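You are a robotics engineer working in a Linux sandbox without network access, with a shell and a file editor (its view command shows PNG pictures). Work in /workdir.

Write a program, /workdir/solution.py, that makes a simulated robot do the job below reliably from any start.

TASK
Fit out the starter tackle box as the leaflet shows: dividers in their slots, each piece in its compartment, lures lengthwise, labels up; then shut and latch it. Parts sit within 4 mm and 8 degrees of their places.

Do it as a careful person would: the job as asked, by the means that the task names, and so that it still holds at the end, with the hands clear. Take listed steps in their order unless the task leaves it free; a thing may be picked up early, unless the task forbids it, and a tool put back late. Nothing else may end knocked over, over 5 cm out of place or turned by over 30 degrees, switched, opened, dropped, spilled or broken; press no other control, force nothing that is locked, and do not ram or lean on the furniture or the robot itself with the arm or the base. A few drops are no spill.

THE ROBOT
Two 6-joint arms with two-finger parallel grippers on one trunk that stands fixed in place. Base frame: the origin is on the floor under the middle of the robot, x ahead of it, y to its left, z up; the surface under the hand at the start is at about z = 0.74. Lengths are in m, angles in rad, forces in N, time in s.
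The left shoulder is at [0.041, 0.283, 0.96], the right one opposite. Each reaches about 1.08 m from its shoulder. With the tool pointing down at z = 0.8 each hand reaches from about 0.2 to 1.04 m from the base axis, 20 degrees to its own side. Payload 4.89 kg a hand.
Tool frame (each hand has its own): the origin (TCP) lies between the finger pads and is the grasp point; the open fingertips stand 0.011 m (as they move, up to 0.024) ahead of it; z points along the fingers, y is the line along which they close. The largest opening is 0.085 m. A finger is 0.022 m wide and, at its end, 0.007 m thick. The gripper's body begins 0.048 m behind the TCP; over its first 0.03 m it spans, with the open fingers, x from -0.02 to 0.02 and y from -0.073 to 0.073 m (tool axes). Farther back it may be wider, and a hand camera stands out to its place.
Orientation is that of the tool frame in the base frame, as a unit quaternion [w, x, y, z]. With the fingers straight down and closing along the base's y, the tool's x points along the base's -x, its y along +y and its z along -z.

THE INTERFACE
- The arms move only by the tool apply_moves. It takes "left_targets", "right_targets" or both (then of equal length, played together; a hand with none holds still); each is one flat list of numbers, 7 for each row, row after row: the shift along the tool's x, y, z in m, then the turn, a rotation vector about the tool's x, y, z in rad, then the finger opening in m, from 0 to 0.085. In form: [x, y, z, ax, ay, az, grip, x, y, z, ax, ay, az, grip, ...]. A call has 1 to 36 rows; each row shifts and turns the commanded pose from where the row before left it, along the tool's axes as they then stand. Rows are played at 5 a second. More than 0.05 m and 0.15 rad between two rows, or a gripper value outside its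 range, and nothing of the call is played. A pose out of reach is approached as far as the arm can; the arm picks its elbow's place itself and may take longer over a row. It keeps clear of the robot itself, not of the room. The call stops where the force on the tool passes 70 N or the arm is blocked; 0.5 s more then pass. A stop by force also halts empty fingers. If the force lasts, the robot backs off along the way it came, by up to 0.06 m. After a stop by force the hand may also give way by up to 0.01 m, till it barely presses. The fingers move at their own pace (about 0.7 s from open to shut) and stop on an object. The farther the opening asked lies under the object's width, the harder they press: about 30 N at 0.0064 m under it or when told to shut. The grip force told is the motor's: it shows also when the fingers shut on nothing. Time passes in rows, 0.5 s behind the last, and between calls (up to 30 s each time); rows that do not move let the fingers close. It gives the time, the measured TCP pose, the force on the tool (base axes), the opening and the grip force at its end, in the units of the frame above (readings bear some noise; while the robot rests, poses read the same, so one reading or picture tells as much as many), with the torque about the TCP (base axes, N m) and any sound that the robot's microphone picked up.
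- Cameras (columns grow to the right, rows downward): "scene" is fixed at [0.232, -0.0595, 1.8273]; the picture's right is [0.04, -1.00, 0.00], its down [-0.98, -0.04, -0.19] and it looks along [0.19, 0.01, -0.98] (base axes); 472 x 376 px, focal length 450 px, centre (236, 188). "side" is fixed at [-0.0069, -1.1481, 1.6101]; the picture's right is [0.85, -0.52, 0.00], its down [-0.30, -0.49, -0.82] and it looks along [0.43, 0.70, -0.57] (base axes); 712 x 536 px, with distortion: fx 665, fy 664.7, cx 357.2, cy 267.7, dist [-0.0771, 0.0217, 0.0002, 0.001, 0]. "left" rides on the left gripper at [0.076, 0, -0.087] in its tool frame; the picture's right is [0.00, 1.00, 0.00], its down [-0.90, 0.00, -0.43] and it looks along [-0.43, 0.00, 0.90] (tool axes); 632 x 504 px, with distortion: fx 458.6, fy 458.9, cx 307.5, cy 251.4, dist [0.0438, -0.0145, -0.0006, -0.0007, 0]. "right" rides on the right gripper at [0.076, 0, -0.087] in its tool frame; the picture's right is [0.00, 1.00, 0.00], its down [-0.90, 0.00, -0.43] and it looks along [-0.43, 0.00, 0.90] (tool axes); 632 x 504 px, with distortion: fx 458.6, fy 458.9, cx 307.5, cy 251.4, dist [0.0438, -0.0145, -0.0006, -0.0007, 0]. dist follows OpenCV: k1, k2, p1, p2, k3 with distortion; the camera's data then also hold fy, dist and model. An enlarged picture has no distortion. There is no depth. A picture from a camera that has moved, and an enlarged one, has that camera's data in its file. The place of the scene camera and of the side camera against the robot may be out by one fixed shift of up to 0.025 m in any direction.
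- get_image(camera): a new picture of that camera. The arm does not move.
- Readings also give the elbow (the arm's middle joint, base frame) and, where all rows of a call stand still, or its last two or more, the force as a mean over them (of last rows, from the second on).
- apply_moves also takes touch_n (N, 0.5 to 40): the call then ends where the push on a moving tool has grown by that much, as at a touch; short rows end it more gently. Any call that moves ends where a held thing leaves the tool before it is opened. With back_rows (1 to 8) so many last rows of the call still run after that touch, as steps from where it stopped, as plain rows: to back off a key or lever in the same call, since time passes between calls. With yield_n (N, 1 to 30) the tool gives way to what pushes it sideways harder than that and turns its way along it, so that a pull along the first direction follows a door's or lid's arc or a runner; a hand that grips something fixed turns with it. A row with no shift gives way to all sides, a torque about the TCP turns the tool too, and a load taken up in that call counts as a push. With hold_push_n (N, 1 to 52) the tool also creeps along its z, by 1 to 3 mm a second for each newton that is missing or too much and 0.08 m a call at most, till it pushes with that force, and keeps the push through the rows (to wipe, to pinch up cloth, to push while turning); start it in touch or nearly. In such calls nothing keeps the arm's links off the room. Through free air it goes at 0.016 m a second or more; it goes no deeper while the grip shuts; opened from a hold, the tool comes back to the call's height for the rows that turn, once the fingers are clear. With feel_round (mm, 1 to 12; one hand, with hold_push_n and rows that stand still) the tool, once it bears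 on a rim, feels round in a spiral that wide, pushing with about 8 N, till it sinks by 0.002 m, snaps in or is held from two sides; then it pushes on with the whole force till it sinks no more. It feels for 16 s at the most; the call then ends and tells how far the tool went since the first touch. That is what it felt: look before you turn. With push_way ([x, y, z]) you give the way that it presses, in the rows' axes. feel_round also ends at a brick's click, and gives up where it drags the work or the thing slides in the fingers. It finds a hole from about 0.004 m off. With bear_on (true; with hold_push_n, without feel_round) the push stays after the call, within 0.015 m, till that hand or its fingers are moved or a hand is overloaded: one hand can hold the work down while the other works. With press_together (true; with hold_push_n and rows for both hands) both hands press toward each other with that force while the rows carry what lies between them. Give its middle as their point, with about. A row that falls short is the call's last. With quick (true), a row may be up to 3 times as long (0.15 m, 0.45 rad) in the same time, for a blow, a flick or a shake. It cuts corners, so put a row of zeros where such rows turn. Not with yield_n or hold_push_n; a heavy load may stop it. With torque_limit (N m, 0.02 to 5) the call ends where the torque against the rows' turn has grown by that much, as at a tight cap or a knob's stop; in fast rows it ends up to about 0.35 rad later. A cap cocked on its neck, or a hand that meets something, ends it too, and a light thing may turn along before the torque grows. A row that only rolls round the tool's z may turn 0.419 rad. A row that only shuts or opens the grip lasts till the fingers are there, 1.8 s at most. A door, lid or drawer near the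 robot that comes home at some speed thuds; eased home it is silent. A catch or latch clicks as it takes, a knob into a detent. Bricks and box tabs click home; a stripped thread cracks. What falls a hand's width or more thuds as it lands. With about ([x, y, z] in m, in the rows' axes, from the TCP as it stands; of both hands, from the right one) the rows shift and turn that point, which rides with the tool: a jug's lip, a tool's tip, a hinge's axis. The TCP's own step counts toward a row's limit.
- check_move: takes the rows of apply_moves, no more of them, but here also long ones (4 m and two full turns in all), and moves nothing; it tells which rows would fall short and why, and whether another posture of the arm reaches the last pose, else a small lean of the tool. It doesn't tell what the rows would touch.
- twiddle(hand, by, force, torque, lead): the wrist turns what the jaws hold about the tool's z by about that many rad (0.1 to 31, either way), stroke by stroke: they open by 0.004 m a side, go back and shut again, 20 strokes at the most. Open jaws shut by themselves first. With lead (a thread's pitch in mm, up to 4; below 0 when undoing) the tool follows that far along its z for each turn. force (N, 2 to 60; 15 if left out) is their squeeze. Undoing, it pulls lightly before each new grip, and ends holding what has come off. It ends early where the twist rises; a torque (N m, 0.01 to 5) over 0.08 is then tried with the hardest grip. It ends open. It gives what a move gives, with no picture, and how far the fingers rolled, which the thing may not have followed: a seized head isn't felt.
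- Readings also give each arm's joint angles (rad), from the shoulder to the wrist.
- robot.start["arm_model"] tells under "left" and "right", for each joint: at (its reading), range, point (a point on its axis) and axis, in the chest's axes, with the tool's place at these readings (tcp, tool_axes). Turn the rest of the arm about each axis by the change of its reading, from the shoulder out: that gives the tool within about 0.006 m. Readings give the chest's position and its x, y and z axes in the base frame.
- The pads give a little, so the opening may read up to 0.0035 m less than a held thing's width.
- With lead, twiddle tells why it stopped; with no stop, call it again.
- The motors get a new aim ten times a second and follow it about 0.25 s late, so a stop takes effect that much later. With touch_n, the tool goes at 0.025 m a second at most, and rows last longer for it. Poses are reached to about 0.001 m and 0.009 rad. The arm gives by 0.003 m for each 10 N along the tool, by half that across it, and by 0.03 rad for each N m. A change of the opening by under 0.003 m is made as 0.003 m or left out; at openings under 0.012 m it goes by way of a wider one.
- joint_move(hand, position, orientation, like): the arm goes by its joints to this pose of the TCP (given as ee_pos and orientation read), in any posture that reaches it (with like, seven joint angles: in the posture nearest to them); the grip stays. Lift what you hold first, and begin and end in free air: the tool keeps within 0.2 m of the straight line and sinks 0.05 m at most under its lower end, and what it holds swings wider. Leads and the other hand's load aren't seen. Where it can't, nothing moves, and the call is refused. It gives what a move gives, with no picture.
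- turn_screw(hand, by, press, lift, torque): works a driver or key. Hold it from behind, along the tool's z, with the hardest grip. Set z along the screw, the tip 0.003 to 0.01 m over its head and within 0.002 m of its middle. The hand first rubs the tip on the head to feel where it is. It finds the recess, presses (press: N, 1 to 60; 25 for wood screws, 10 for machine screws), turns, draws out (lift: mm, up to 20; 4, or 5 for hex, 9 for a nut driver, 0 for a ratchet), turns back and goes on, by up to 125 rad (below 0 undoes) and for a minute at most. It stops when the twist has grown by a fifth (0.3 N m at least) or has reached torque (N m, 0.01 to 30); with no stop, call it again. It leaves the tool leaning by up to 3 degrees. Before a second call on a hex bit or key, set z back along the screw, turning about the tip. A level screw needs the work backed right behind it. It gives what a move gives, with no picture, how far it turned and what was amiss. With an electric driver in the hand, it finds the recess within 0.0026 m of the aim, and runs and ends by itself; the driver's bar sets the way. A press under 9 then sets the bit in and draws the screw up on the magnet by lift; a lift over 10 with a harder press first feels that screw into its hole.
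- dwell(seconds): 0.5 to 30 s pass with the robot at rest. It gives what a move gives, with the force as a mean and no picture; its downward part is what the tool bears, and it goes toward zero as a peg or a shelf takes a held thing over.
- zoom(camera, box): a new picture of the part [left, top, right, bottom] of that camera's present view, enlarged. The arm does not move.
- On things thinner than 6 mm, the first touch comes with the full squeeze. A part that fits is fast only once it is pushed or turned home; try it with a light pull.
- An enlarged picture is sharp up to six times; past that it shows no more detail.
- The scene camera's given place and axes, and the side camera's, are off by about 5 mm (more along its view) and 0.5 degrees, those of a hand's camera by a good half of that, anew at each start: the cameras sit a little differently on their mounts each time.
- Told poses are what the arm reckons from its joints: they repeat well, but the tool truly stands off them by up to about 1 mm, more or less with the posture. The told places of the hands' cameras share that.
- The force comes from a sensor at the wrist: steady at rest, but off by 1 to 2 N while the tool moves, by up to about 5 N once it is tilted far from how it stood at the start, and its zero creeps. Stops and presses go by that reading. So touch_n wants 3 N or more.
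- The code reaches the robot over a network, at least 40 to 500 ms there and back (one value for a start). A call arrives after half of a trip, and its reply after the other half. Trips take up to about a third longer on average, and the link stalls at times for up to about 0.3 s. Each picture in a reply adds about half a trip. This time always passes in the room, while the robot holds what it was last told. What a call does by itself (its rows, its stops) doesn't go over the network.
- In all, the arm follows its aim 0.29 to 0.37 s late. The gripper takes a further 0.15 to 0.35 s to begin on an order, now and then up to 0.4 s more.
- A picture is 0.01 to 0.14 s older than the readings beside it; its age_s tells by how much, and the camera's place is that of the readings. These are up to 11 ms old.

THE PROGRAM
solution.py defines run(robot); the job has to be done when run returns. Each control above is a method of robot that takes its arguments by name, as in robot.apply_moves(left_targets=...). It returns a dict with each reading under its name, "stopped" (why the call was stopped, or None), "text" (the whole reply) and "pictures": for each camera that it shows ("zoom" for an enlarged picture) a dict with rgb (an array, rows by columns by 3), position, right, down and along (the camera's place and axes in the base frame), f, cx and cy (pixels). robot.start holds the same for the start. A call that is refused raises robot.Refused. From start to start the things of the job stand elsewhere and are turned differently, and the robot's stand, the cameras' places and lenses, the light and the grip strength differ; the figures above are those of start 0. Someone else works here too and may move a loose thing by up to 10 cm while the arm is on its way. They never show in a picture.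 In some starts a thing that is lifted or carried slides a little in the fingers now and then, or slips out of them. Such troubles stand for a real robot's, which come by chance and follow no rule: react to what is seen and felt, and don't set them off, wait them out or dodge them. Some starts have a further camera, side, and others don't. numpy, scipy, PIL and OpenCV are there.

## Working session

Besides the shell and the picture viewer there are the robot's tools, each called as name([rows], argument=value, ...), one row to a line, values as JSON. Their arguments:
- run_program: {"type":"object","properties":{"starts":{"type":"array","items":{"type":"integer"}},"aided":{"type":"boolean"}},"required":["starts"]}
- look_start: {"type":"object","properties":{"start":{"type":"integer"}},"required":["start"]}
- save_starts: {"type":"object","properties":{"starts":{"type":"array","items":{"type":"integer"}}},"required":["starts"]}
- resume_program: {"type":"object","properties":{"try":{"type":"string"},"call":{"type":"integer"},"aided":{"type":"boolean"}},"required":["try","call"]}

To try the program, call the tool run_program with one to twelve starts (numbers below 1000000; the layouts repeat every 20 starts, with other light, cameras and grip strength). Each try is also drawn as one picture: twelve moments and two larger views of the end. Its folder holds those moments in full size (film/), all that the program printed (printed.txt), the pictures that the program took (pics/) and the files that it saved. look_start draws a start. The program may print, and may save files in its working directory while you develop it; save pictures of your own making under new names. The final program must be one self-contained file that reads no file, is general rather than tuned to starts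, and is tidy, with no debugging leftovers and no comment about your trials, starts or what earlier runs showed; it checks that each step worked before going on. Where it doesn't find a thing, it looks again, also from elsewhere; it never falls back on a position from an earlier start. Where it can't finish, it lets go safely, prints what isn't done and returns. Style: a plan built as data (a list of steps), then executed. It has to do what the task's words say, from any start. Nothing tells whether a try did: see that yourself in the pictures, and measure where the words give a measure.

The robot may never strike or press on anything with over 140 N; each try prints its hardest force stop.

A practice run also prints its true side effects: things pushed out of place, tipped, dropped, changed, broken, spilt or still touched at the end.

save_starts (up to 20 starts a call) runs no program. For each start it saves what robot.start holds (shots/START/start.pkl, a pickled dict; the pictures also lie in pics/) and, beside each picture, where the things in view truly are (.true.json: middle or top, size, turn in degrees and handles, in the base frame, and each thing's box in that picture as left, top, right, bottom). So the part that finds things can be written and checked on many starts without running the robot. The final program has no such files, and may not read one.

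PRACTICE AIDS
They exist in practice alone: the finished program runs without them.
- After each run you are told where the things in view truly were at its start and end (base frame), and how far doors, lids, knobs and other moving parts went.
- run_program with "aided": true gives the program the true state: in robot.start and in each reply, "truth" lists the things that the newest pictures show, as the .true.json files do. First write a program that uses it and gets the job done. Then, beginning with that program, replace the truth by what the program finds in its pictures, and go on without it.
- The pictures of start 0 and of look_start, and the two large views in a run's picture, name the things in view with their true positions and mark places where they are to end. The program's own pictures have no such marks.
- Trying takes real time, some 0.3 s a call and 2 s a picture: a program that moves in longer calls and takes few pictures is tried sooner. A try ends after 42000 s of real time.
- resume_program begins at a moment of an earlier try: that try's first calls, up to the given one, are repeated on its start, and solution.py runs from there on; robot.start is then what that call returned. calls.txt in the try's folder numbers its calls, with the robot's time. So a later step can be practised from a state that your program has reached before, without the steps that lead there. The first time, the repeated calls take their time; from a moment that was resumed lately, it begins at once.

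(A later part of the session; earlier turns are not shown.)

View /workdir/v/a.png

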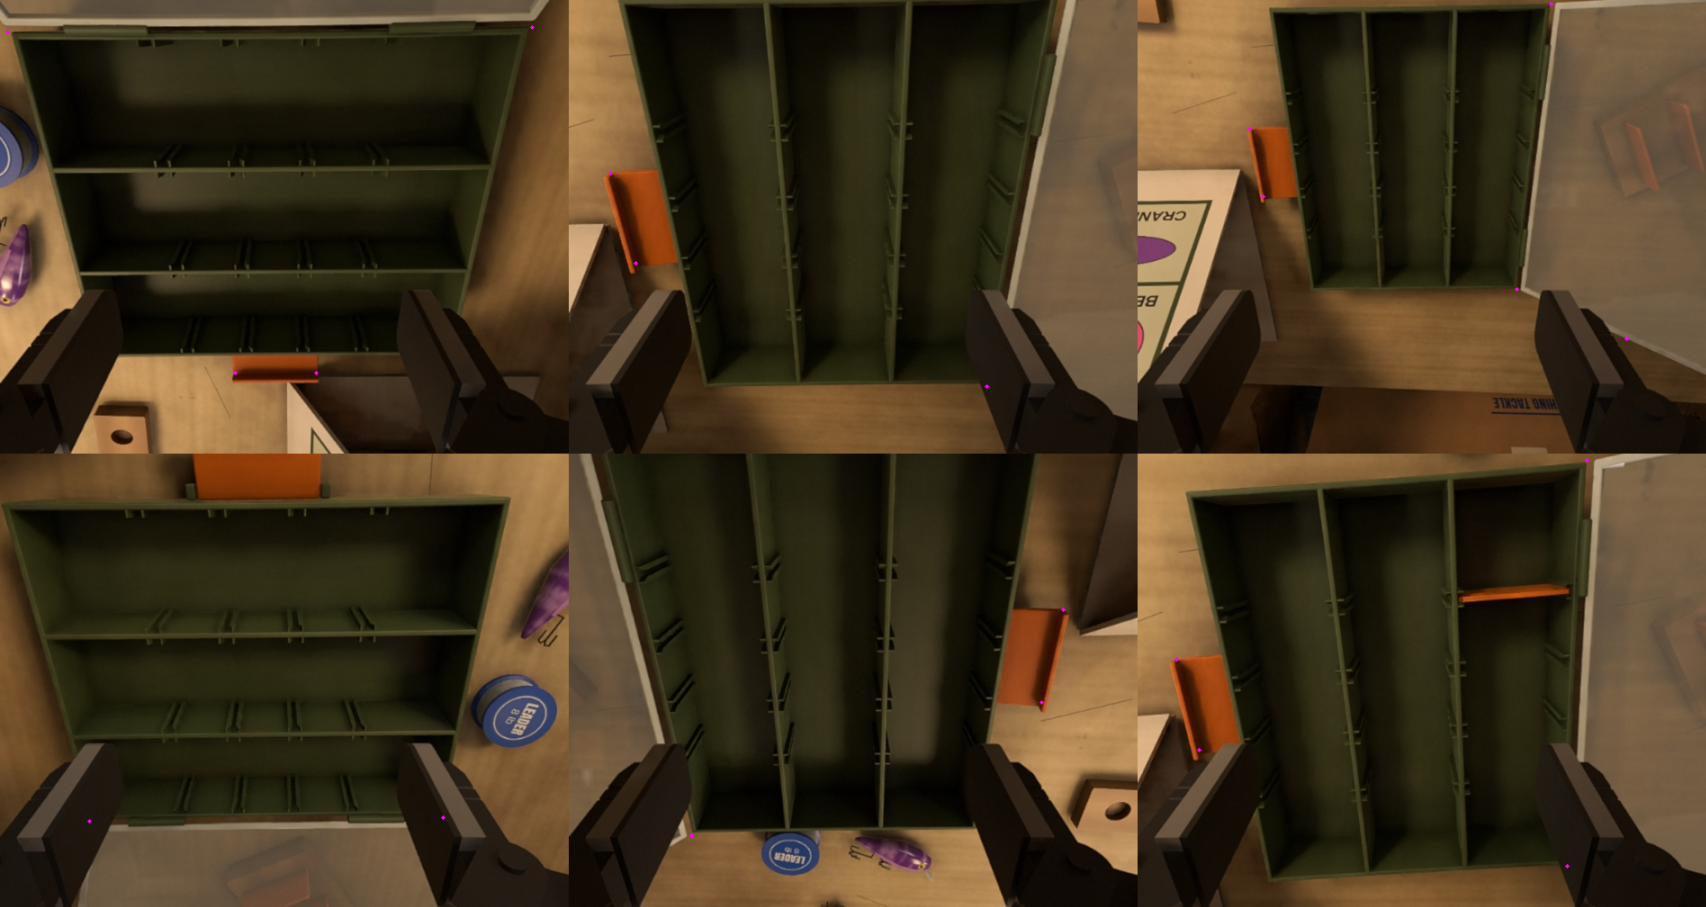

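```bash
cd /workdir && ls -la . src dev && wc -l src/*.py dev/a1.py && cat src/00_head.py src/10_kin.py
```

```text
.:
total 108
drwxr-xr-x  9 agent agent  4096 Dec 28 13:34 .
drwxr-xr-x 22 root  root   4096 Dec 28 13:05 ..
drwxr-xr-x  2 agent agent  4096 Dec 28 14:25 dev
drwxr-xr-x  2 agent agent  4096 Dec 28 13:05 pics
drwxr-xr-x 28 agent agent  4096 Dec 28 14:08 runs
drwxr-xr-x 22 agent agent  4096 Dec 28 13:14 shots
-rw-r--r--  1 agent agent 61575 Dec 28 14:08 solution.py
drwxr-xr-x  2 agent agent  4096 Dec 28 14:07 src
drwxr-xr-x  3 agent agent  4096 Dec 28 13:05 start0
-rw-r--r--  1 agent agent  2588 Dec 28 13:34 tools.py
drwxr-xr-x  2 agent agent  4096 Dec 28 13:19 v

dev:
total 92
drwxr-xr-x 2 agent agent 4096 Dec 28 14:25 .
drwxr-xr-x 9 agent agent 4096 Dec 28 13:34 ..
-rw-r--r-- 1 agent agent 3496 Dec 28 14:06 a1.py
-rw-r--r-- 1 agent agent 1390 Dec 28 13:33 c1.py
-rw-r--r-- 1 agent agent  585 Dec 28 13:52 c2.py
-rw-r--r-- 1 agent agent 1299 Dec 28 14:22 common.py
-rw-r--r-- 1 agent agent 1119 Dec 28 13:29 e1.py
-rw-r--r-- 1 agent agent  293 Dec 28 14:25 fix61.pkl
-rw-r--r-- 1 agent agent 1943 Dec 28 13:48 l1.py
-rw-r--r-- 1 agent agent  426 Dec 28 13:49 l2.py
-rw-r--r-- 1 agent agent 2126 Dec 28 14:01 l3.py
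-rw-r--r-- 1 agent agent 2587 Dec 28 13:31 m1.py
-rw-r--r-- 1 agent agent  822 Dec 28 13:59 rooms.pkl
-rw-r--r-- 1 agent agent 1826 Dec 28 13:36 t_box.py
-rw-r--r-- 1 agent agent 1185 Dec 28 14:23 t_cal.py
-rw-r--r-- 1 agent agent 1799 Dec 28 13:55 t_col.py
-rw-r--r-- 1 agent agent 1308 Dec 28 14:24 t_dim.py
-rw-r--r-- 1 agent agent 1286 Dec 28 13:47 t_fork.py
-rw-r--r-- 1 agent agent 1012 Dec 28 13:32 t_kin.py
-rw-r--r-- 1 agent agent  913 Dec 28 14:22 t_plan.py
-rw-r--r-- 1 agent agent 1307 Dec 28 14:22 t_survey.py
-rw-r--r-- 1 agent agent  858 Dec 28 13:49 x.py
-rw-r--r-- 1 agent agent 2305 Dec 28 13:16 xlib.py

src:
total 88
drwxr-xr-x 2 agent agent  4096 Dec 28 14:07 .
drwxr-xr-x 9 agent agent  4096 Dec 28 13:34 ..
-rw-r--r-- 1 agent agent  5758 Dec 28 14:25 00_head.py
-rw-r--r-- 1 agent agent  6133 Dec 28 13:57 10_kin.py
-rw-r--r-- 1 agent agent  5935 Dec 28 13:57 20_picture.py
-rw-r--r-- 1 agent agent  5972 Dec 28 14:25 22_box.py
-rw-r--r-- 1 agent agent  4408 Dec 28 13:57 24_survey.py
-rw-r--r-- 1 agent agent  6793 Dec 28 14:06 30_motion.py
-rw-r--r-- 1 agent agent  4149 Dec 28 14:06 35_poses.py
-rw-r--r-- 1 agent agent 17764 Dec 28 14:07 40_job.py
-rw-r--r-- 1 agent agent  1181 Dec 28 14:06 50_plan.py
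  160 src/00_head.py
  130 src/10_kin.py
  125 src/20_picture.py
  117 src/22_box.py
   98 src/24_survey.py
  136 src/30_motion.py
   89 src/35_poses.py
  369 src/40_job.py
   28 src/50_plan.py
   59 dev/a1.py
 1311 total
"""Fit out the starter tackle box as its leaflet shows, then shut and latch it.

The job is the list PLAN at the end of the file. Everything is found with the
hand cameras, which are calibrated on the box before the work begins.

A tool pose is six numbers: x, y, z, lean about the base's x and y, and yaw.
Box axes: u to the right, v from the latch to the hinge, z up from the table.
"""
from collections import namedtuple
from itertools import product

import cv2
import numpy as np
from scipy import ndimage
from scipy.optimize import least_squares
from scipy.spatial.transform import Rotation

HANDS = ("left", "right")
TABLE = 0.74
TABLE_DEPTH = 0.69

# The box.
BOX_HALF = np.array([0.1125, 0.093])
RIM, FLOOR, WALL = 0.040, 0.004, 0.003
CHANNELS = {"front": -0.061, "middle": 0.0, "back": 0.061}
SLOTS = {1: -0.05475, 2: -0.01825, 3: 0.01825, 4: 0.05475}
HINGE = np.array([0.093, 0.042])
LID_LENGTH, TAB_LENGTH, TAB_U = 0.186, 0.199, 0.070
LID_OPEN = np.radians(136)
LATCH_HINGE = np.array([-0.096, 0.014])
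LATCH_LENGTH, LATCH_WIDTH = 0.033, 0.058

# The leaflet on its stand, and the coloured marks on it (colour, depth behind
# the foot edge, offset to the left of its middle, height).
LEAFLET_WIDTH, LEAFLET_HEIGHT, LEAFLET_LEAN = 0.42, 0.305, np.radians(30)
LEAFLET_MARKS = (("blue", 0.113, 0.157, 0.201), ("pink", 0.077, 0.158, 0.137),
                 ("purple", 0.040, 0.139, 0.075), ("red", 0.077, 0.080, 0.138),
                 ("green", 0.077, -0.015, 0.137), ("yellow", 0.040, -0.041, 0.075))

# The rack of dividers.
RACK_HALF, RACK_PITCH, RACK_TOP, RACK_FLOOR = np.array([0.102, 0.035]), 0.034, 0.012, 0.005

# The parts: kind, colour, length, width and height.
Part = namedtuple("Part", "kind colour length width height")
PARTS = {
    "leader spool": Part("tin", "blue", 0.044, 0.044, 0.018),
    "bead jar": Part("tin", "pink", 0.042, 0.042, 0.029),
    "hook tin": Part("tin", "yellow", 0.042, 0.042, 0.020),
    "bobber": Part("ball", "red", 0.030, 0.030, 0.030),
    "green crankbait": Part("lure", "green", 0.060, 0.020, 0.016),
    "purple crankbait": Part("lure", "purple", 0.060, 0.020, 0.016),
    "split shot tin": Part("tin", "dark", 0.042, 0.042, 0.020),
    "popper": Part("lure", "white", 0.084, 0.019, 0.019),
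    "sinker": Part("ball", "dark", 0.025, 0.025, 0.025),
}
DIVIDER = Part("divider", "orange", 0.057, 0.002, 0.035)
DIVIDERS = [f"divider {number}" for number in range(1, 7)]
PARTS.update(dict.fromkeys(DIVIDERS, DIVIDER))

# Ranges of hue (degrees), saturation and lightness, with the table's colour as the standard.
COLOURS = {
    "wood": ((45, 80), (0.22, 0.52), (-0.9, 0.6)),
    "rack": ((30, 67), (0.47, 9), (-9, -0.15)),
    "orange": ((32, 68), (0.75, 9), (-9, 9)),
    "olive": ((82, 135), (0.15, 0.70), (-9, -0.45)),
    "yellow": ((74, 91), (0.70, 9), (-9, 9)),
    "green": ((91, 145), (0.70, 9), (-1.2, 9)),
    "blue": ((205, 265), (0.18, 9), (-9, 9)),
    "purple": ((280, 322), (0.22, 9), (-9, 9)),
    "pink": ((323, 348), (0.25, 9), (-9, 9)),
    "red": ((352, 385), (0.60, 9), (-9, 9)),
    "dark": ((-999, 999), (-1, 0.19), (-9, -0.20)),
    "white": ((-999, 999), (-1, 0.19), (-0.15, 9)),
}
NEUTRAL = np.array([-0.15, -0.30])


class Trouble(Exception):
    """A step did not work out as planned."""


# ---------------------------------------------------------------- geometry

def wrap(angle):
    return (angle + np.pi) % (2 * np.pi) - np.pi


def unit(angle):
    return np.stack([np.cos(angle), np.sin(angle)], -1)


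def turn(vector):
    return Rotation.from_rotvec(np.array(vector, float)).as_matrix()


def spin(yaw):
    return turn([0, 0, yaw])


class Frame:
    """A place and a heading on the table, or on something `level` above it."""

    def __init__(self, x, y, yaw, level=0.0):
        self.xy, self.yaw, self.level = np.array([x, y], float), float(yaw), level
        self.origin, self.axes = np.array([x, y, TABLE + level]), spin(yaw)

    def world(self, points):
        return self.origin + np.asarray(points, float) @ self.axes.T

    def local(self, points):
        return (np.asarray(points, float) - self.origin) @ self.axes

    def shifted(self, du, dv, dyaw=0.0, up=0.0):
        return Frame(*self.world([du, dv, 0])[:2], self.yaw + dyaw, self.level + up)


def pose(point, yaw, lean=(0.0, 0.0)):
    """Tool pose; the wrist leans toward the level vector `lean`, by its length in rad."""
    return np.array([*point, -lean[1], lean[0], yaw], float)


def tool_axes(poses):
    poses = np.asarray(poses, float)
    zero = np.zeros(poses.shape[:-1])
    lean = turn(np.stack([poses[..., 3], poses[..., 4], zero], -1))
    return lean @ turn(np.stack([zero, zero, poses[..., 5]], -1)) * [-1, 1, -1]


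def pose_of(point, axes):
    up = -axes[:, 2]
    tilt = np.arctan2(np.hypot(up[0], up[1]), up[2])
    lean = tilt * unit(np.arctan2(up[1], up[0]))
    level = turn([lean[1], -lean[0], 0]) @ axes
    return pose(point, np.arctan2(-level[1, 0], -level[0, 0]), lean)


def moved(tool, shift):
    return tool + np.r_[shift, 0, 0, 0]


def backed(tool, distance):
    """The pose drawn back along its fingers."""
    return moved(tool, -distance * tool_axes(tool)[:, 2])


def finger_tip(opening):
    """How far the fingertips stand ahead of the TCP."""
    return 0.0237 - 0.0127 * (opening / 0.085) ** 2.8


def between(waypoints, step=0.048, swing=0.145):
    """Poses along straight lines through the waypoints, the first one left out."""
    poses = []
    for a, b in zip(waypoints, waypoints[1:]):
        size = max(np.linalg.norm((b - a)[:3]) / step, np.linalg.norm((b - a)[3:]) / swing)
        count = int(np.ceil(size - 1e-6))
        poses += [a + (b - a) * k / count for k in range(1, count + 1)]
    return np.array(poses or [waypoints[-1]])


# ---------------------------------------------------------------- reach and clearance

Block = namedtuple("Block", "name centre axes half")

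BASE = np.array([0.06, -0.42, 0.96])
UPPER_ARM, FOREARM, WRIST_SIDE, WRIST_AHEAD, TOOL_LENGTH = 0.425, 0.392, 0.134, 0.100, 0.242
CAMERA_AT = np.array([0.076, 0.0, -0.087])
CAMERA_PITCH = np.arctan2(0.43, 0.90)
ROLL_LIMIT = 2.95


def mirror(hand):
    return np.array([1.0, 1.0 if hand == "right" else -1.0, 1.0])


def arm_shape(hand, poses):
    """For tool poses: the room left to the arm's limits (rad), the wrist's roll,
    and balls (x, y, z, radius) that cover the links."""
    flip = mirror(hand)
    axes = tool_axes(poses) * flip[:, None]
    x, z = axes[..., 0], axes[..., 2]
    wrist = poses[:, :3] * flip - TOOL_LENGTH * z - BASE
    span = np.maximum(np.hypot(wrist[:, 0], wrist[:, 1]), WRIST_SIDE)
    pan = np.arctan2(wrist[:, 1], wrist[:, 0]) - np.arcsin(WRIST_SIDE / span)
    out = np.c_[unit(pan), np.zeros(len(pan))]
    side = np.cross([0, 0, 1], out)
    ahead = np.cross(z, side)
    square = np.linalg.norm(ahead, axis=1)
    ahead /= square[:, None] + 1e-9
    knuckle = wrist - WRIST_AHEAD * ahead
    far, high = (knuckle * out).sum(1), knuckle[:, 2]
    bend = np.arccos(np.clip((far ** 2 + high ** 2 - UPPER_ARM ** 2 - FOREARM ** 2)
                             / (2 * UPPER_ARM * FOREARM), -1, 1))
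    lift = np.arctan2(far, high) - np.arctan2(FOREARM * np.sin(bend),
                                              UPPER_ARM + FOREARM * np.cos(bend))
    elbow = UPPER_ARM * (np.sin(lift)[:, None] * out + np.cos(lift)[:, None] * [0, 0, 1])
    roll = np.arctan2((np.cross(-ahead, x) * z).sum(1), (-ahead * x).sum(1))
    room = np.min([bend - 0.30, 2.75 - bend, ROLL_LIMIT - abs(roll), square - 0.35,
                   (span - 0.22) * 5], axis=0)
    links = [(0.138 * side, elbow + 0.138 * side, 0.070, 7),
             (elbow, knuckle - 0.127 * side, 0.058, 9),
             (knuckle - 0.127 * side, knuckle + 0.010 * side, 0.053, 4),
             (knuckle - 0.010 * ahead, wrist, 0.053, 4)]
    balls = [np.c_[(BASE + a + (b - a) * t) * flip, np.full(len(a), radius)]
             for a, b, radius, count in links for t in np.linspace(0, 1, count)]
    return room, roll, np.stack(balls, 1)


def hand_shape(opening):
    """Balls (x, y, z, radius) in the tool frame that cover the gripper and its camera."""
    half, tip = opening / 2, finger_tip(opening)
    balls = [(0, 0, -0.085, 0.038), (0.079, 0, -0.097, 0.030), (0.052, 0, -0.115, 0.022),
             (-0.044, 0, -0.096, 0.030)]
    balls += [(0, 0, z, 0.043) for z in (-0.125, -0.160, -0.195)]
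    balls += [(0, 0, z, 0.052) for z in (-0.230, -0.265)]
    for s in (-1, 1):
        knuckle = np.array([0, s * (half + 0.017), tip - 0.047])
        crank = np.array([0, s * 0.056, -0.064 - 0.28 * opening])
        balls += [(*(knuckle + (crank - knuckle) * t), 0.016) for t in (0, 0.35, 0.7, 1)]
        balls += [(x, s * (half + 0.004), tip - z, 0.0045)
                  for x in (-0.007, 0, 0.007) for z in (0.0045, 0.013, 0.021)]
        balls += [(x, s * (half + 0.006), tip - 0.031, 0.007) for x in (-0.005, 0.005)]
    return np.array(balls)


def placed(balls, poses):
    centres = poses[:, None, :3] + np.einsum("nij,kj->nki", tool_axes(poses), balls[:, :3])
    return np.dstack([centres, np.broadcast_to(balls[:, 3], centres.shape[:2])])


def gap_to_block(balls, block):
    over = abs((balls[..., :3] - block.centre) @ block.axes) - block.half
    distance = np.linalg.norm(np.maximum(over, 0), axis=-1) + np.minimum(over.max(-1), 0)
    return (distance - balls[..., 3]).min(-1)


def gap_between(balls, others):
    distance = np.linalg.norm(balls[..., None, :3] - others[..., None, :, :3], axis=-1)
    return (distance - balls[..., None, 3] - others[..., None, :, 3]).min((-1, -2))


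def unwound(hand, tool):
    """The same pose with its yaw counted so that the wrist need not pass its stop."""
    flip = mirror(hand)[1]
    roll = arm_shape(hand, tool[None])[1][0]
    heading = flip * (np.arctan2(flip * tool[1] - BASE[1], tool[0] - BASE[0]) - 0.25 - roll)
    return np.r_[tool[:5], heading + wrap(tool[5] - heading)]


def looking_at(point, distance, yaw, pitch=0.0):
    """The pose that aims the hand's camera at a point, `pitch` off the vertical."""
    tool = pose([0, 0, 0], yaw, (CAMERA_PITCH - pitch) * unit(yaw))
    axes = tool_axes(tool)
    along = axes @ [-np.sin(CAMERA_PITCH), 0, np.cos(CAMERA_PITCH)]
    return moved(tool, np.asarray(point) - distance * along - axes @ CAMERA_AT)


def upright_block(name, frame, low, high):
    low, high = np.array(low), np.array(high)
    return Block(name, frame.world((low + high) / 2), frame.axes, (high - low) / 2)


def lid_point(angle, u, along, above=0.0):
    """Box coordinates of a point `along` from the hinge and `above` the lid's middle plane."""
    c, s = np.cos(angle), np.sin(angle)
    return np.array([u, HINGE[0] - along * c + above * s, HINGE[1] + along * s + above * c])


def box_blocks(box, lid_angle):
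    return [upright_block("box", box, [*-BOX_HALF - 0.002, 0], [*BOX_HALF + 0.002, RIM]),
            upright_block("latch", box, [-0.030, -0.129, 0], [0.030, -0.09, 0.032]),
            Block("lid", box.world(lid_point(lid_angle, 0, TAB_LENGTH / 2)),
                  box.axes @ turn([-lid_angle, 0, 0]), np.array([0.113, TAB_LENGTH / 2, 0.004]))]


def leaflet_blocks(leaflet):
    """The sloping sheet, and the stand behind it in steps."""
    half, slope = LEAFLET_WIDTH / 2, turn([0, LEAFLET_LEAN, 0])
    sheet = Block("leaflet", leaflet.world(slope @ [0.004, 0, LEAFLET_HEIGHT / 2]), leaflet.axes @ slope,
                  np.array([0.006, half, LEAFLET_HEIGHT / 2]))
    return [sheet] + [upright_block("leaflet", leaflet, [z * np.tan(LEAFLET_LEAN), -half, 0], [0.17, half, z])
                      for z in (0.04, 0.10, 0.18, 0.26)]


def room_blocks(near_edge):
    room, far_edge = Frame(0, 0, 0), near_edge + TABLE_DEPTH
    return [upright_block("table", room, [near_edge, -2, -0.5], [2, 2, 0]),
            upright_block("shelf", room, [far_edge, -2, -0.5], [3, 2, 2])]
```

```bash
cd /workdir && cat src/20_picture.py src/22_box.py src/24_survey.py
```

```text
# ---------------------------------------------------------------- pictures

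class Picture:
    """A hand camera's picture. `fix` corrects the camera's told place: a shift and a
    turn in its own axes. The hand itself, and what it holds, is masked out."""

    def __init__(self, data, tool, opening, fix=np.zeros(6), load=np.zeros((0, 4)), table=None):
        self.data, self.tool = data, tool
        self.told = np.array(data["position"]), np.c_[data["right"], data["down"], data["along"]]
        self.lens = np.array(data.get("dist", np.zeros(5)), float)
        self.focal = np.array([data["f"], data.get("fy", data["f"])])
        self.middle = np.array([data["cx"], data["cy"]])
        self.logs = np.log(cv2.GaussianBlur(data["rgb"].astype(np.float32), (0, 0), 0.7) + 6)
        self.correct(np.zeros(6))
        self.free = np.ones(self.logs.shape[:2], np.float32)
        self.hide(np.r_[finger_outline(opening), load])
        self.correct(fix)
        self.table = table_colour(self.logs[::4, ::4][self.free[::4, ::4] > 0], table)

    def correct(self, fix):
        self.position = self.told[0] + self.told[1] @ fix[:3]
        self.axes = self.told[1] @ turn(fix[3:])

    def hide(self, balls):
        for ball in placed(balls, self.tool[None])[0]:
            depth = (ball[:3] - self.position) @ self.axes[:, 2]
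            if depth > 0.03:
                u, v = self.project(ball[:3])
                radius = 1.15 * self.focal[0] * ball[3] / depth
                cv2.circle(self.free, (int(u), int(v)), int(radius) + 2, 0, -1)

    def cover(self, block):
        """Masks out what a block hides."""
        lattice = np.array(list(product(np.linspace(-1, 1, 9), repeat=3)))
        points = block.centre + (lattice * block.half) @ block.axes.T
        points = points[(points - self.position) @ self.axes[:, 2] > 0.02]
        if len(points):
            hull = cv2.convexHull(np.round(self.project(points)).astype(np.int32))
            cv2.fillConvexPoly(self.free, hull, 0)

    def project(self, points):
        seen = (np.asarray(points) - self.position) @ self.axes
        x, y = np.moveaxis(seen[..., :2] / np.maximum(seen[..., 2:], 1e-3), -1, 0)
        k1, k2, p1, p2, k3 = self.lens
        r = np.minimum(x * x + y * y, 1.5)
        gain = 1 + r * (k1 + r * (k2 + r * k3))
        bent = np.stack([x * gain + 2 * p1 * x * y + p2 * (r + 2 * x * x),
                         y * gain + 2 * p2 * x * y + p1 * (r + 2 * y * y)], -1)
        return self.middle + self.focal * bent

    def rays(self, pixels):
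        matrix = np.array([[self.focal[0], 0, self.middle[0]], [0, self.focal[1], self.middle[1]],
                           [0, 0, 1]])
        flat = cv2.undistortPoints(np.array(pixels, float).reshape(-1, 1, 2), matrix, self.lens)
        return np.c_[flat[:, 0], np.ones(len(flat))] @ self.axes.T

    def slide(self, points, z):
        """Where the lines of sight through the points cross the level z."""
        sight = np.asarray(points) - self.position
        return self.position + sight * ((z - self.position[2]) / sight[..., 2])[..., None]

    def sample(self, points):
        """Log colours at the points, and whether each one is in view."""
        pixels = self.project(points).astype(np.float32)
        shape = pixels.shape[:-1]
        pixels = np.resize(pixels, (-(-pixels.size // 1024), 512, 2))
        colours = cv2.remap(self.logs, pixels, None, cv2.INTER_LINEAR, borderMode=cv2.BORDER_REPLICATE)
        free = cv2.remap(self.free, pixels, None, cv2.INTER_LINEAR)
        count = int(np.prod(shape))
        return (colours.reshape(-1, 3)[:count].reshape(*shape, 3),
                free.ravel()[:count].reshape(shape) > 0.99)

    def tones(self, points):
        """Hue, saturation and lightness at the points, and whether each one is in view."""
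        colours, free = self.sample(points)
        colours = colours - self.table
        a, b = np.moveaxis(-np.diff(colours, axis=-1) - NEUTRAL, -1, 0)
        return (np.degrees(np.arctan2(b, a)), np.hypot(a, b), colours.mean(-1)), free


def table_colour(logs, usual=None):
    """The log colour of the wood among the pixels; `usual` where little of it shows."""
    warm, yellow = (-np.diff(logs, axis=1)).T
    light = logs.mean(1)
    wood = ((warm + yellow > 0.4) & (warm > 0.1) & (warm < 0.5) & (yellow < 0.8)
            & (light > np.percentile(light, 95) - 0.7))
    if wood.mean() < 0.08:
        return np.median(logs, 0) if usual is None else usual
    return np.median(logs[wood], 0)


def likeness(tones, colour):
    """From 0 to 1, how well the tones fit a named colour."""
    ranges = COLOURS[colour]
    middle = np.mean(ranges[0])
    values = ((tones[0] - middle + 180) % 360 - 180 + middle, *tones[1:])
    fit = 1.0
    for value, (low, high), soft in zip(values, ranges, (8, 0.08, 0.2)):
        fit = fit * np.clip(0.5 + np.minimum(value - low, high - value) / soft, 0, 1)
    return fit.astype(np.float32)


def finger_outline(opening):
    """Balls that hide the fingers from the hand's own camera."""
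    half, tip = opening / 2, finger_tip(opening)
    balls = [(x, s * (half + 0.004), tip - z, 0.0065) for s in (-1, 1)
             for x in (-0.008, 0, 0.008) for z in np.arange(0.003, 0.04, 0.005)]
    balls += [(0.004, s * (half + y), tip - z, 0.011) for s in (-1, 1)
              for y, z in ((0.007, 0.028), (0.010, 0.040), (0.022, 0.044), (0.028, 0.054))]
    return np.array(balls)


def grid(half_u, half_v, step, z):
    """Points of a level raster; the first index runs along u, the second along v."""
    u, v = (np.arange(-round(half / step), round(half / step) + 1) * step
            for half in (half_u, half_v))
    return np.stack(np.broadcast_arrays(u[:, None], v[None], z), -1)


def peak_offset(values, index):
    """Where between the samples a peak lies."""
    a, b, c = values[index - 1:index + 2]
    return 0.5 * (a - c) / min(a - 2 * b + c, -1e-9)


# ---------------------------------------------------------------- seeing the box

def rim_edges():
    """Short pieces of the rim's edges: u, v, the normal away from the wall, and whether
    the edge is part of the box's outline."""
    half_u, half_v = BOX_HALF
    edges = []
    for u in (-0.101, -0.091, -0.081, -0.070, -0.0415, -0.0315, -0.005):
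        for x, s in product((u, -u), (-1, 1)):
            edges += [(x, v + s * WALL / 2, 0, s, False) for v in (-0.0305, 0.0305)]
            edges.append((x, s * (half_v - WALL), 0, -s, False))
            if s < 0 or abs(x) < 0.04:
                edges.append((x, s * half_v, 0, s, True))
    for v, shift, s in product(CHANNELS.values(), (-0.020, -0.010, 0, 0.010, 0.020), (-1, 1)):
        edges += [(s * (half_u - WALL), v + shift, -s, 0, False), (s * half_u, v + shift, s, 0, True)]
    edges = np.array(edges, float)
    level = np.zeros(len(edges))
    return np.c_[edges[:, :2], level + RIM], np.c_[edges[:, 2:4], level], edges[:, 4] > 0


RIM_POINTS, RIM_NORMALS, RIM_OUTER = rim_edges()


def trace_rim(picture, box, search=0.012, scales=(1.0,)):
    """Finds the rim's edges near where `box` puts them: (edge numbers, pixels, weights)."""
    step = 0.0002
    offsets = np.arange(-search - 0.012, search + 0.012, step)
    tangents = np.cross(RIM_NORMALS, [0, 0, 1])
    points = (RIM_POINTS[:, None, None] + offsets[:, None, None] * RIM_NORMALS[:, None, None]
              + np.linspace(-0.004, 0.004, 11)[:, None] * tangents[:, None, None])
    colours, free = picture.sample(box.world(points))
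    slopes = ndimage.gaussian_filter1d(colours.mean(2), 1.5, axis=1, order=1) * 5
    outline = 1.5 * (slopes[..., 0] - slopes[..., 1]) + 0.5 * slopes[..., 1]
    response = np.where(RIM_OUTER[:, None], outline, -slopes[..., 1])
    facing = ((box.local(picture.position) - RIM_POINTS) * RIM_NORMALS).sum(1) > -0.003
    visible = ndimage.minimum_filter1d(free.all(2), 9, axis=1) & ~(RIM_OUTER & facing)[:, None]
    response = np.where(visible, response, 0)
    soft = ndimage.gaussian_filter1d(np.clip(response, -0.1, 0.25), 1.5, axis=1)

    lever = (np.cross([0, 0, 1], RIM_POINTS) * RIM_NORMALS).sum(1)
    radial = (RIM_POINTS * RIM_NORMALS).sum(1)
    shifts = np.arange(-search, search, step)
    number = np.arange(len(lever))
    best = (-np.inf, None)
    for yaw, scale in product(np.arange(-0.07, 0.071, 0.005), scales):
        expected = yaw * lever + (scale - 1) * radial
        total = 0
        for axis in (0, 1):
            tried = expected + shifts[:, None] * RIM_NORMALS[:, axis]
            index = np.clip(np.round((tried - offsets[0]) / step).astype(int), 0, len(offsets) - 1)
            scores = soft[number, index] @ abs(RIM_NORMALS[:, axis])
            expected = expected + shifts[scores.argmax()] * RIM_NORMALS[:, axis]
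            total += scores.max()
        if total > best[0]:
            best = total, expected

    found, places, weights = [], [], []
    for k, centre in enumerate(np.round((best[1] - offsets[0]) / step).astype(int)):
        if 6 <= centre < len(offsets) - 6 and visible[k, centre - 6:centre + 7].all():
            index = centre - 5 + response[k, centre - 5:centre + 6].argmax()
            if abs(index - centre) < 5 and response[k, index] > 0.06:
                offset = offsets[index] + step * peak_offset(response[k], index)
                found.append(k)
                places.append(RIM_POINTS[k] + offset * RIM_NORMALS[k])
                weights.append(min(1.0, response[k, index] / 0.25))
    pixels = picture.project(box.world(np.reshape(places, (-1, 3))))
    return np.array(found, int), pixels, np.array(weights)


def rim_errors(picture, trace, box):
    found, pixels, _ = trace
    seen = box.local(picture.slide(picture.position + picture.rays(pixels), TABLE + RIM))
    return ((seen - RIM_POINTS[found]) * RIM_NORMALS[found]).sum(1)


def fit_box(picture, box, search=0.012):
    """The box's pose from a picture that shows enough of its rim, else None."""
    for reach in (search, 0.003):
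        trace = trace_rim(picture, box, reach)
        if len(trace[0]) < 20:
            return None
        fit = least_squares(lambda p: rim_errors(picture, trace, box.shifted(*p)) * trace[2] / 3e-4,
                            np.zeros(3), loss="cauchy", x_scale=[1e-3, 1e-3, 1e-2])
        box = box.shifted(*fit.x)
    good = trace[0][abs(rim_errors(picture, trace, box)) < 0.0006]
    across, along = (abs(RIM_NORMALS[good, :2]) > 0).sum(0)
    return box if across >= 5 and along >= 16 and len(good) > 0.6 * len(trace[0]) else None


def calibrate(pictures, box):
    """One camera's correction and the box's pose, from views of the box all round.
    Also gives the share of the edges that agree with them."""
    fix = np.zeros(6)
    spread = np.r_[0.004, 0.004, 0.006, [0.007] * 3]
    for search, scales in ((0.016, np.arange(0.94, 1.061, 0.005)), (0.006, (0.99, 0.995, 1, 1.005, 1.01)),
                           (0.003, (1.0,))):
        traces = [trace_rim(picture, box, search, scales) for picture in pictures]
        views = [(p, trace) for p, trace in zip(pictures, traces) if len(trace[0]) >= 20]
        if len(views) < 3:
            return fix, box, 0.0

        def errors(values):
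            for picture in pictures:
                picture.correct(values[:6])
            return np.concatenate([rim_errors(picture, trace, box.shifted(*values[6:]))
                                   for picture, trace in views])

        weights = np.concatenate([trace[2] for _, trace in views]) / 4e-4
        values = np.r_[fix, 0, 0, 0]
        for loss in ("soft_l1", "cauchy"):
            values = least_squares(lambda p: np.r_[errors(p) * weights, p[:6] / spread], values,
                                   loss=loss, x_scale=np.r_[spread, 0.004, 0.004, 0.02]).x
        agreeing = np.mean(abs(errors(values)) < 0.0007)
        fix, box = values[:6], box.shifted(*values[6:])
    return fix, box, agreeing


# ---------------------------------------------------------------- finding things from afar

class Chart:
    """Several pictures laid together as a plan of the table."""

    def __init__(self, pictures, centre=(0.65, -0.05), half=(0.50, 0.75), step=0.003):
        self.pictures, self.step = pictures, step
        self.points = Frame(*centre, 0).world(grid(*half, step, 0))
        self.wanted = np.ones(self.points.shape[:2], bool)
        self.levels = {}

    def layer(self, colour, height):
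        """How much of a colour shows at a height, and how well each place is seen."""
        if height not in self.levels:
            self.levels[height] = [p.tones(self.points + [0, 0, height]) for p in self.pictures]
        views = self.levels[height]
        count = sum(free.astype(np.float32) for _, free in views)
        total = sum(likeness(tones, colour) * free for tones, free in views)
        return total / np.maximum(count, 1), np.minimum(count, 1)

    def match(self, model, yaws=(0.0,)):
        """The best place for a model, and its score. The model is a list of
        (colour, height, points, weight); unseen points count for nothing."""
        layers = [self.layer(colour, height) for colour, height, _, _ in model]
        best = (None, -np.inf)
        for yaw in yaws:
            score = 0
            for (share, _), (_, _, points, weight) in zip(layers, model):
                cells = np.round(points @ spin(yaw)[:2, :2].T / self.step).astype(int)
                reach = abs(cells).max()
                kernel = np.zeros((2 * reach + 1,) * 2, np.float32)
                np.add.at(kernel, tuple((cells + reach).T), weight / len(cells))
                score = score + cv2.filter2D(share, -1, kernel, borderType=cv2.BORDER_CONSTANT)
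            score = np.where(self.wanted, score, -1)
            index = np.unravel_index(score.argmax(), score.shape)
            if score[index] > best[1]:
                best = Frame(*self.points[index][:2], yaw), float(score[index])
        return best

    def rule_out(self, frame, half):
        self.wanted &= (abs(frame.local(self.points)[..., :2]) > half).any(-1)


def patch(half_u, half_v, centre=(0.0, 0.0)):
    return grid(half_u, half_v, 0.001, 0)[..., :2].reshape(-1, 2) + centre


def oval_band(half_u, half_v, inner, outer):
    """Points between two ovals, `inner` and `outer` wider than the given one."""
    points = patch(half_u + outer, half_v + outer)
    inside = [np.hypot(*(points / (np.array([half_u, half_v]) + max(more, 1e-4 - half_v))).T) <= 1
              for more in (inner, outer)]
    return points[inside[1] & ~inside[0]]


def frame_band(half, inner, outer):
    points = patch(*(half + outer))
    return points[(abs(points) > half + inner).any(1)]


def find_table(chart):
    """The table's near edge; the chart is kept to the table from here on."""
    wood, seen = chart.layer("wood", 0.0)
    x, y = chart.points[:, 0, 0], chart.points[0, :, 1]
    middle = abs(y) < 0.45
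    near = x[np.argmax(wood[:, middle].sum(1) > 0.4 * np.maximum(seen[:, middle].sum(1), 20))]
    front = (x > near) & (x < near + 0.3)
    across = y[wood[front].mean(0) > 0.3]
    centre, half = np.array([[near + TABLE_DEPTH / 2, (across.max() + across.min()) / 2],
                             [TABLE_DEPTH / 2, np.ptp(across) / 2]])
    return Frame(*centre, 0), half


def find_leaflet(chart):
    model = [(colour, z, patch(0.008, 0.014, (x, y)), 1 / len(LEAFLET_MARKS))
             for colour, x, y, z in LEAFLET_MARKS]
    return chart.match(model, np.arange(-0.8, 0.8, 0.02))


def find_box(chart, yaws=np.arange(-np.pi, np.pi, 0.05)):
    model = [("olive", RIM, patch(*BOX_HALF), 0.7), ("olive", RIM, frame_band(BOX_HALF, 0.004, 0.03), -0.7),
             ("orange", 0.02, patch(0.025, 0.012, (0, -0.113)), 0.3)]
    return chart.match(model, yaws)


def find_rack(chart):
    model = [("rack", 0.015, patch(*RACK_HALF), 1.0), ("rack", 0.015, frame_band(RACK_HALF, 0.005, 0.02), -1.0),
             ("wood", 0.015, patch(*RACK_HALF), -1.0)]
    return chart.match(model, np.arange(-np.pi, 0, 0.04))


def find_part(chart, part):
    half = part.length / 2, part.width / 2
    model = [(part.colour, 0.015, oval_band(*half, -1, -0.001), 1.0),
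             (part.colour, 0.015, oval_band(*half, 0.006, 0.016), -1.5)]
    return chart.match(model, np.arange(0, np.pi, 0.15) if part.kind == "lure" else (0.0,))
```

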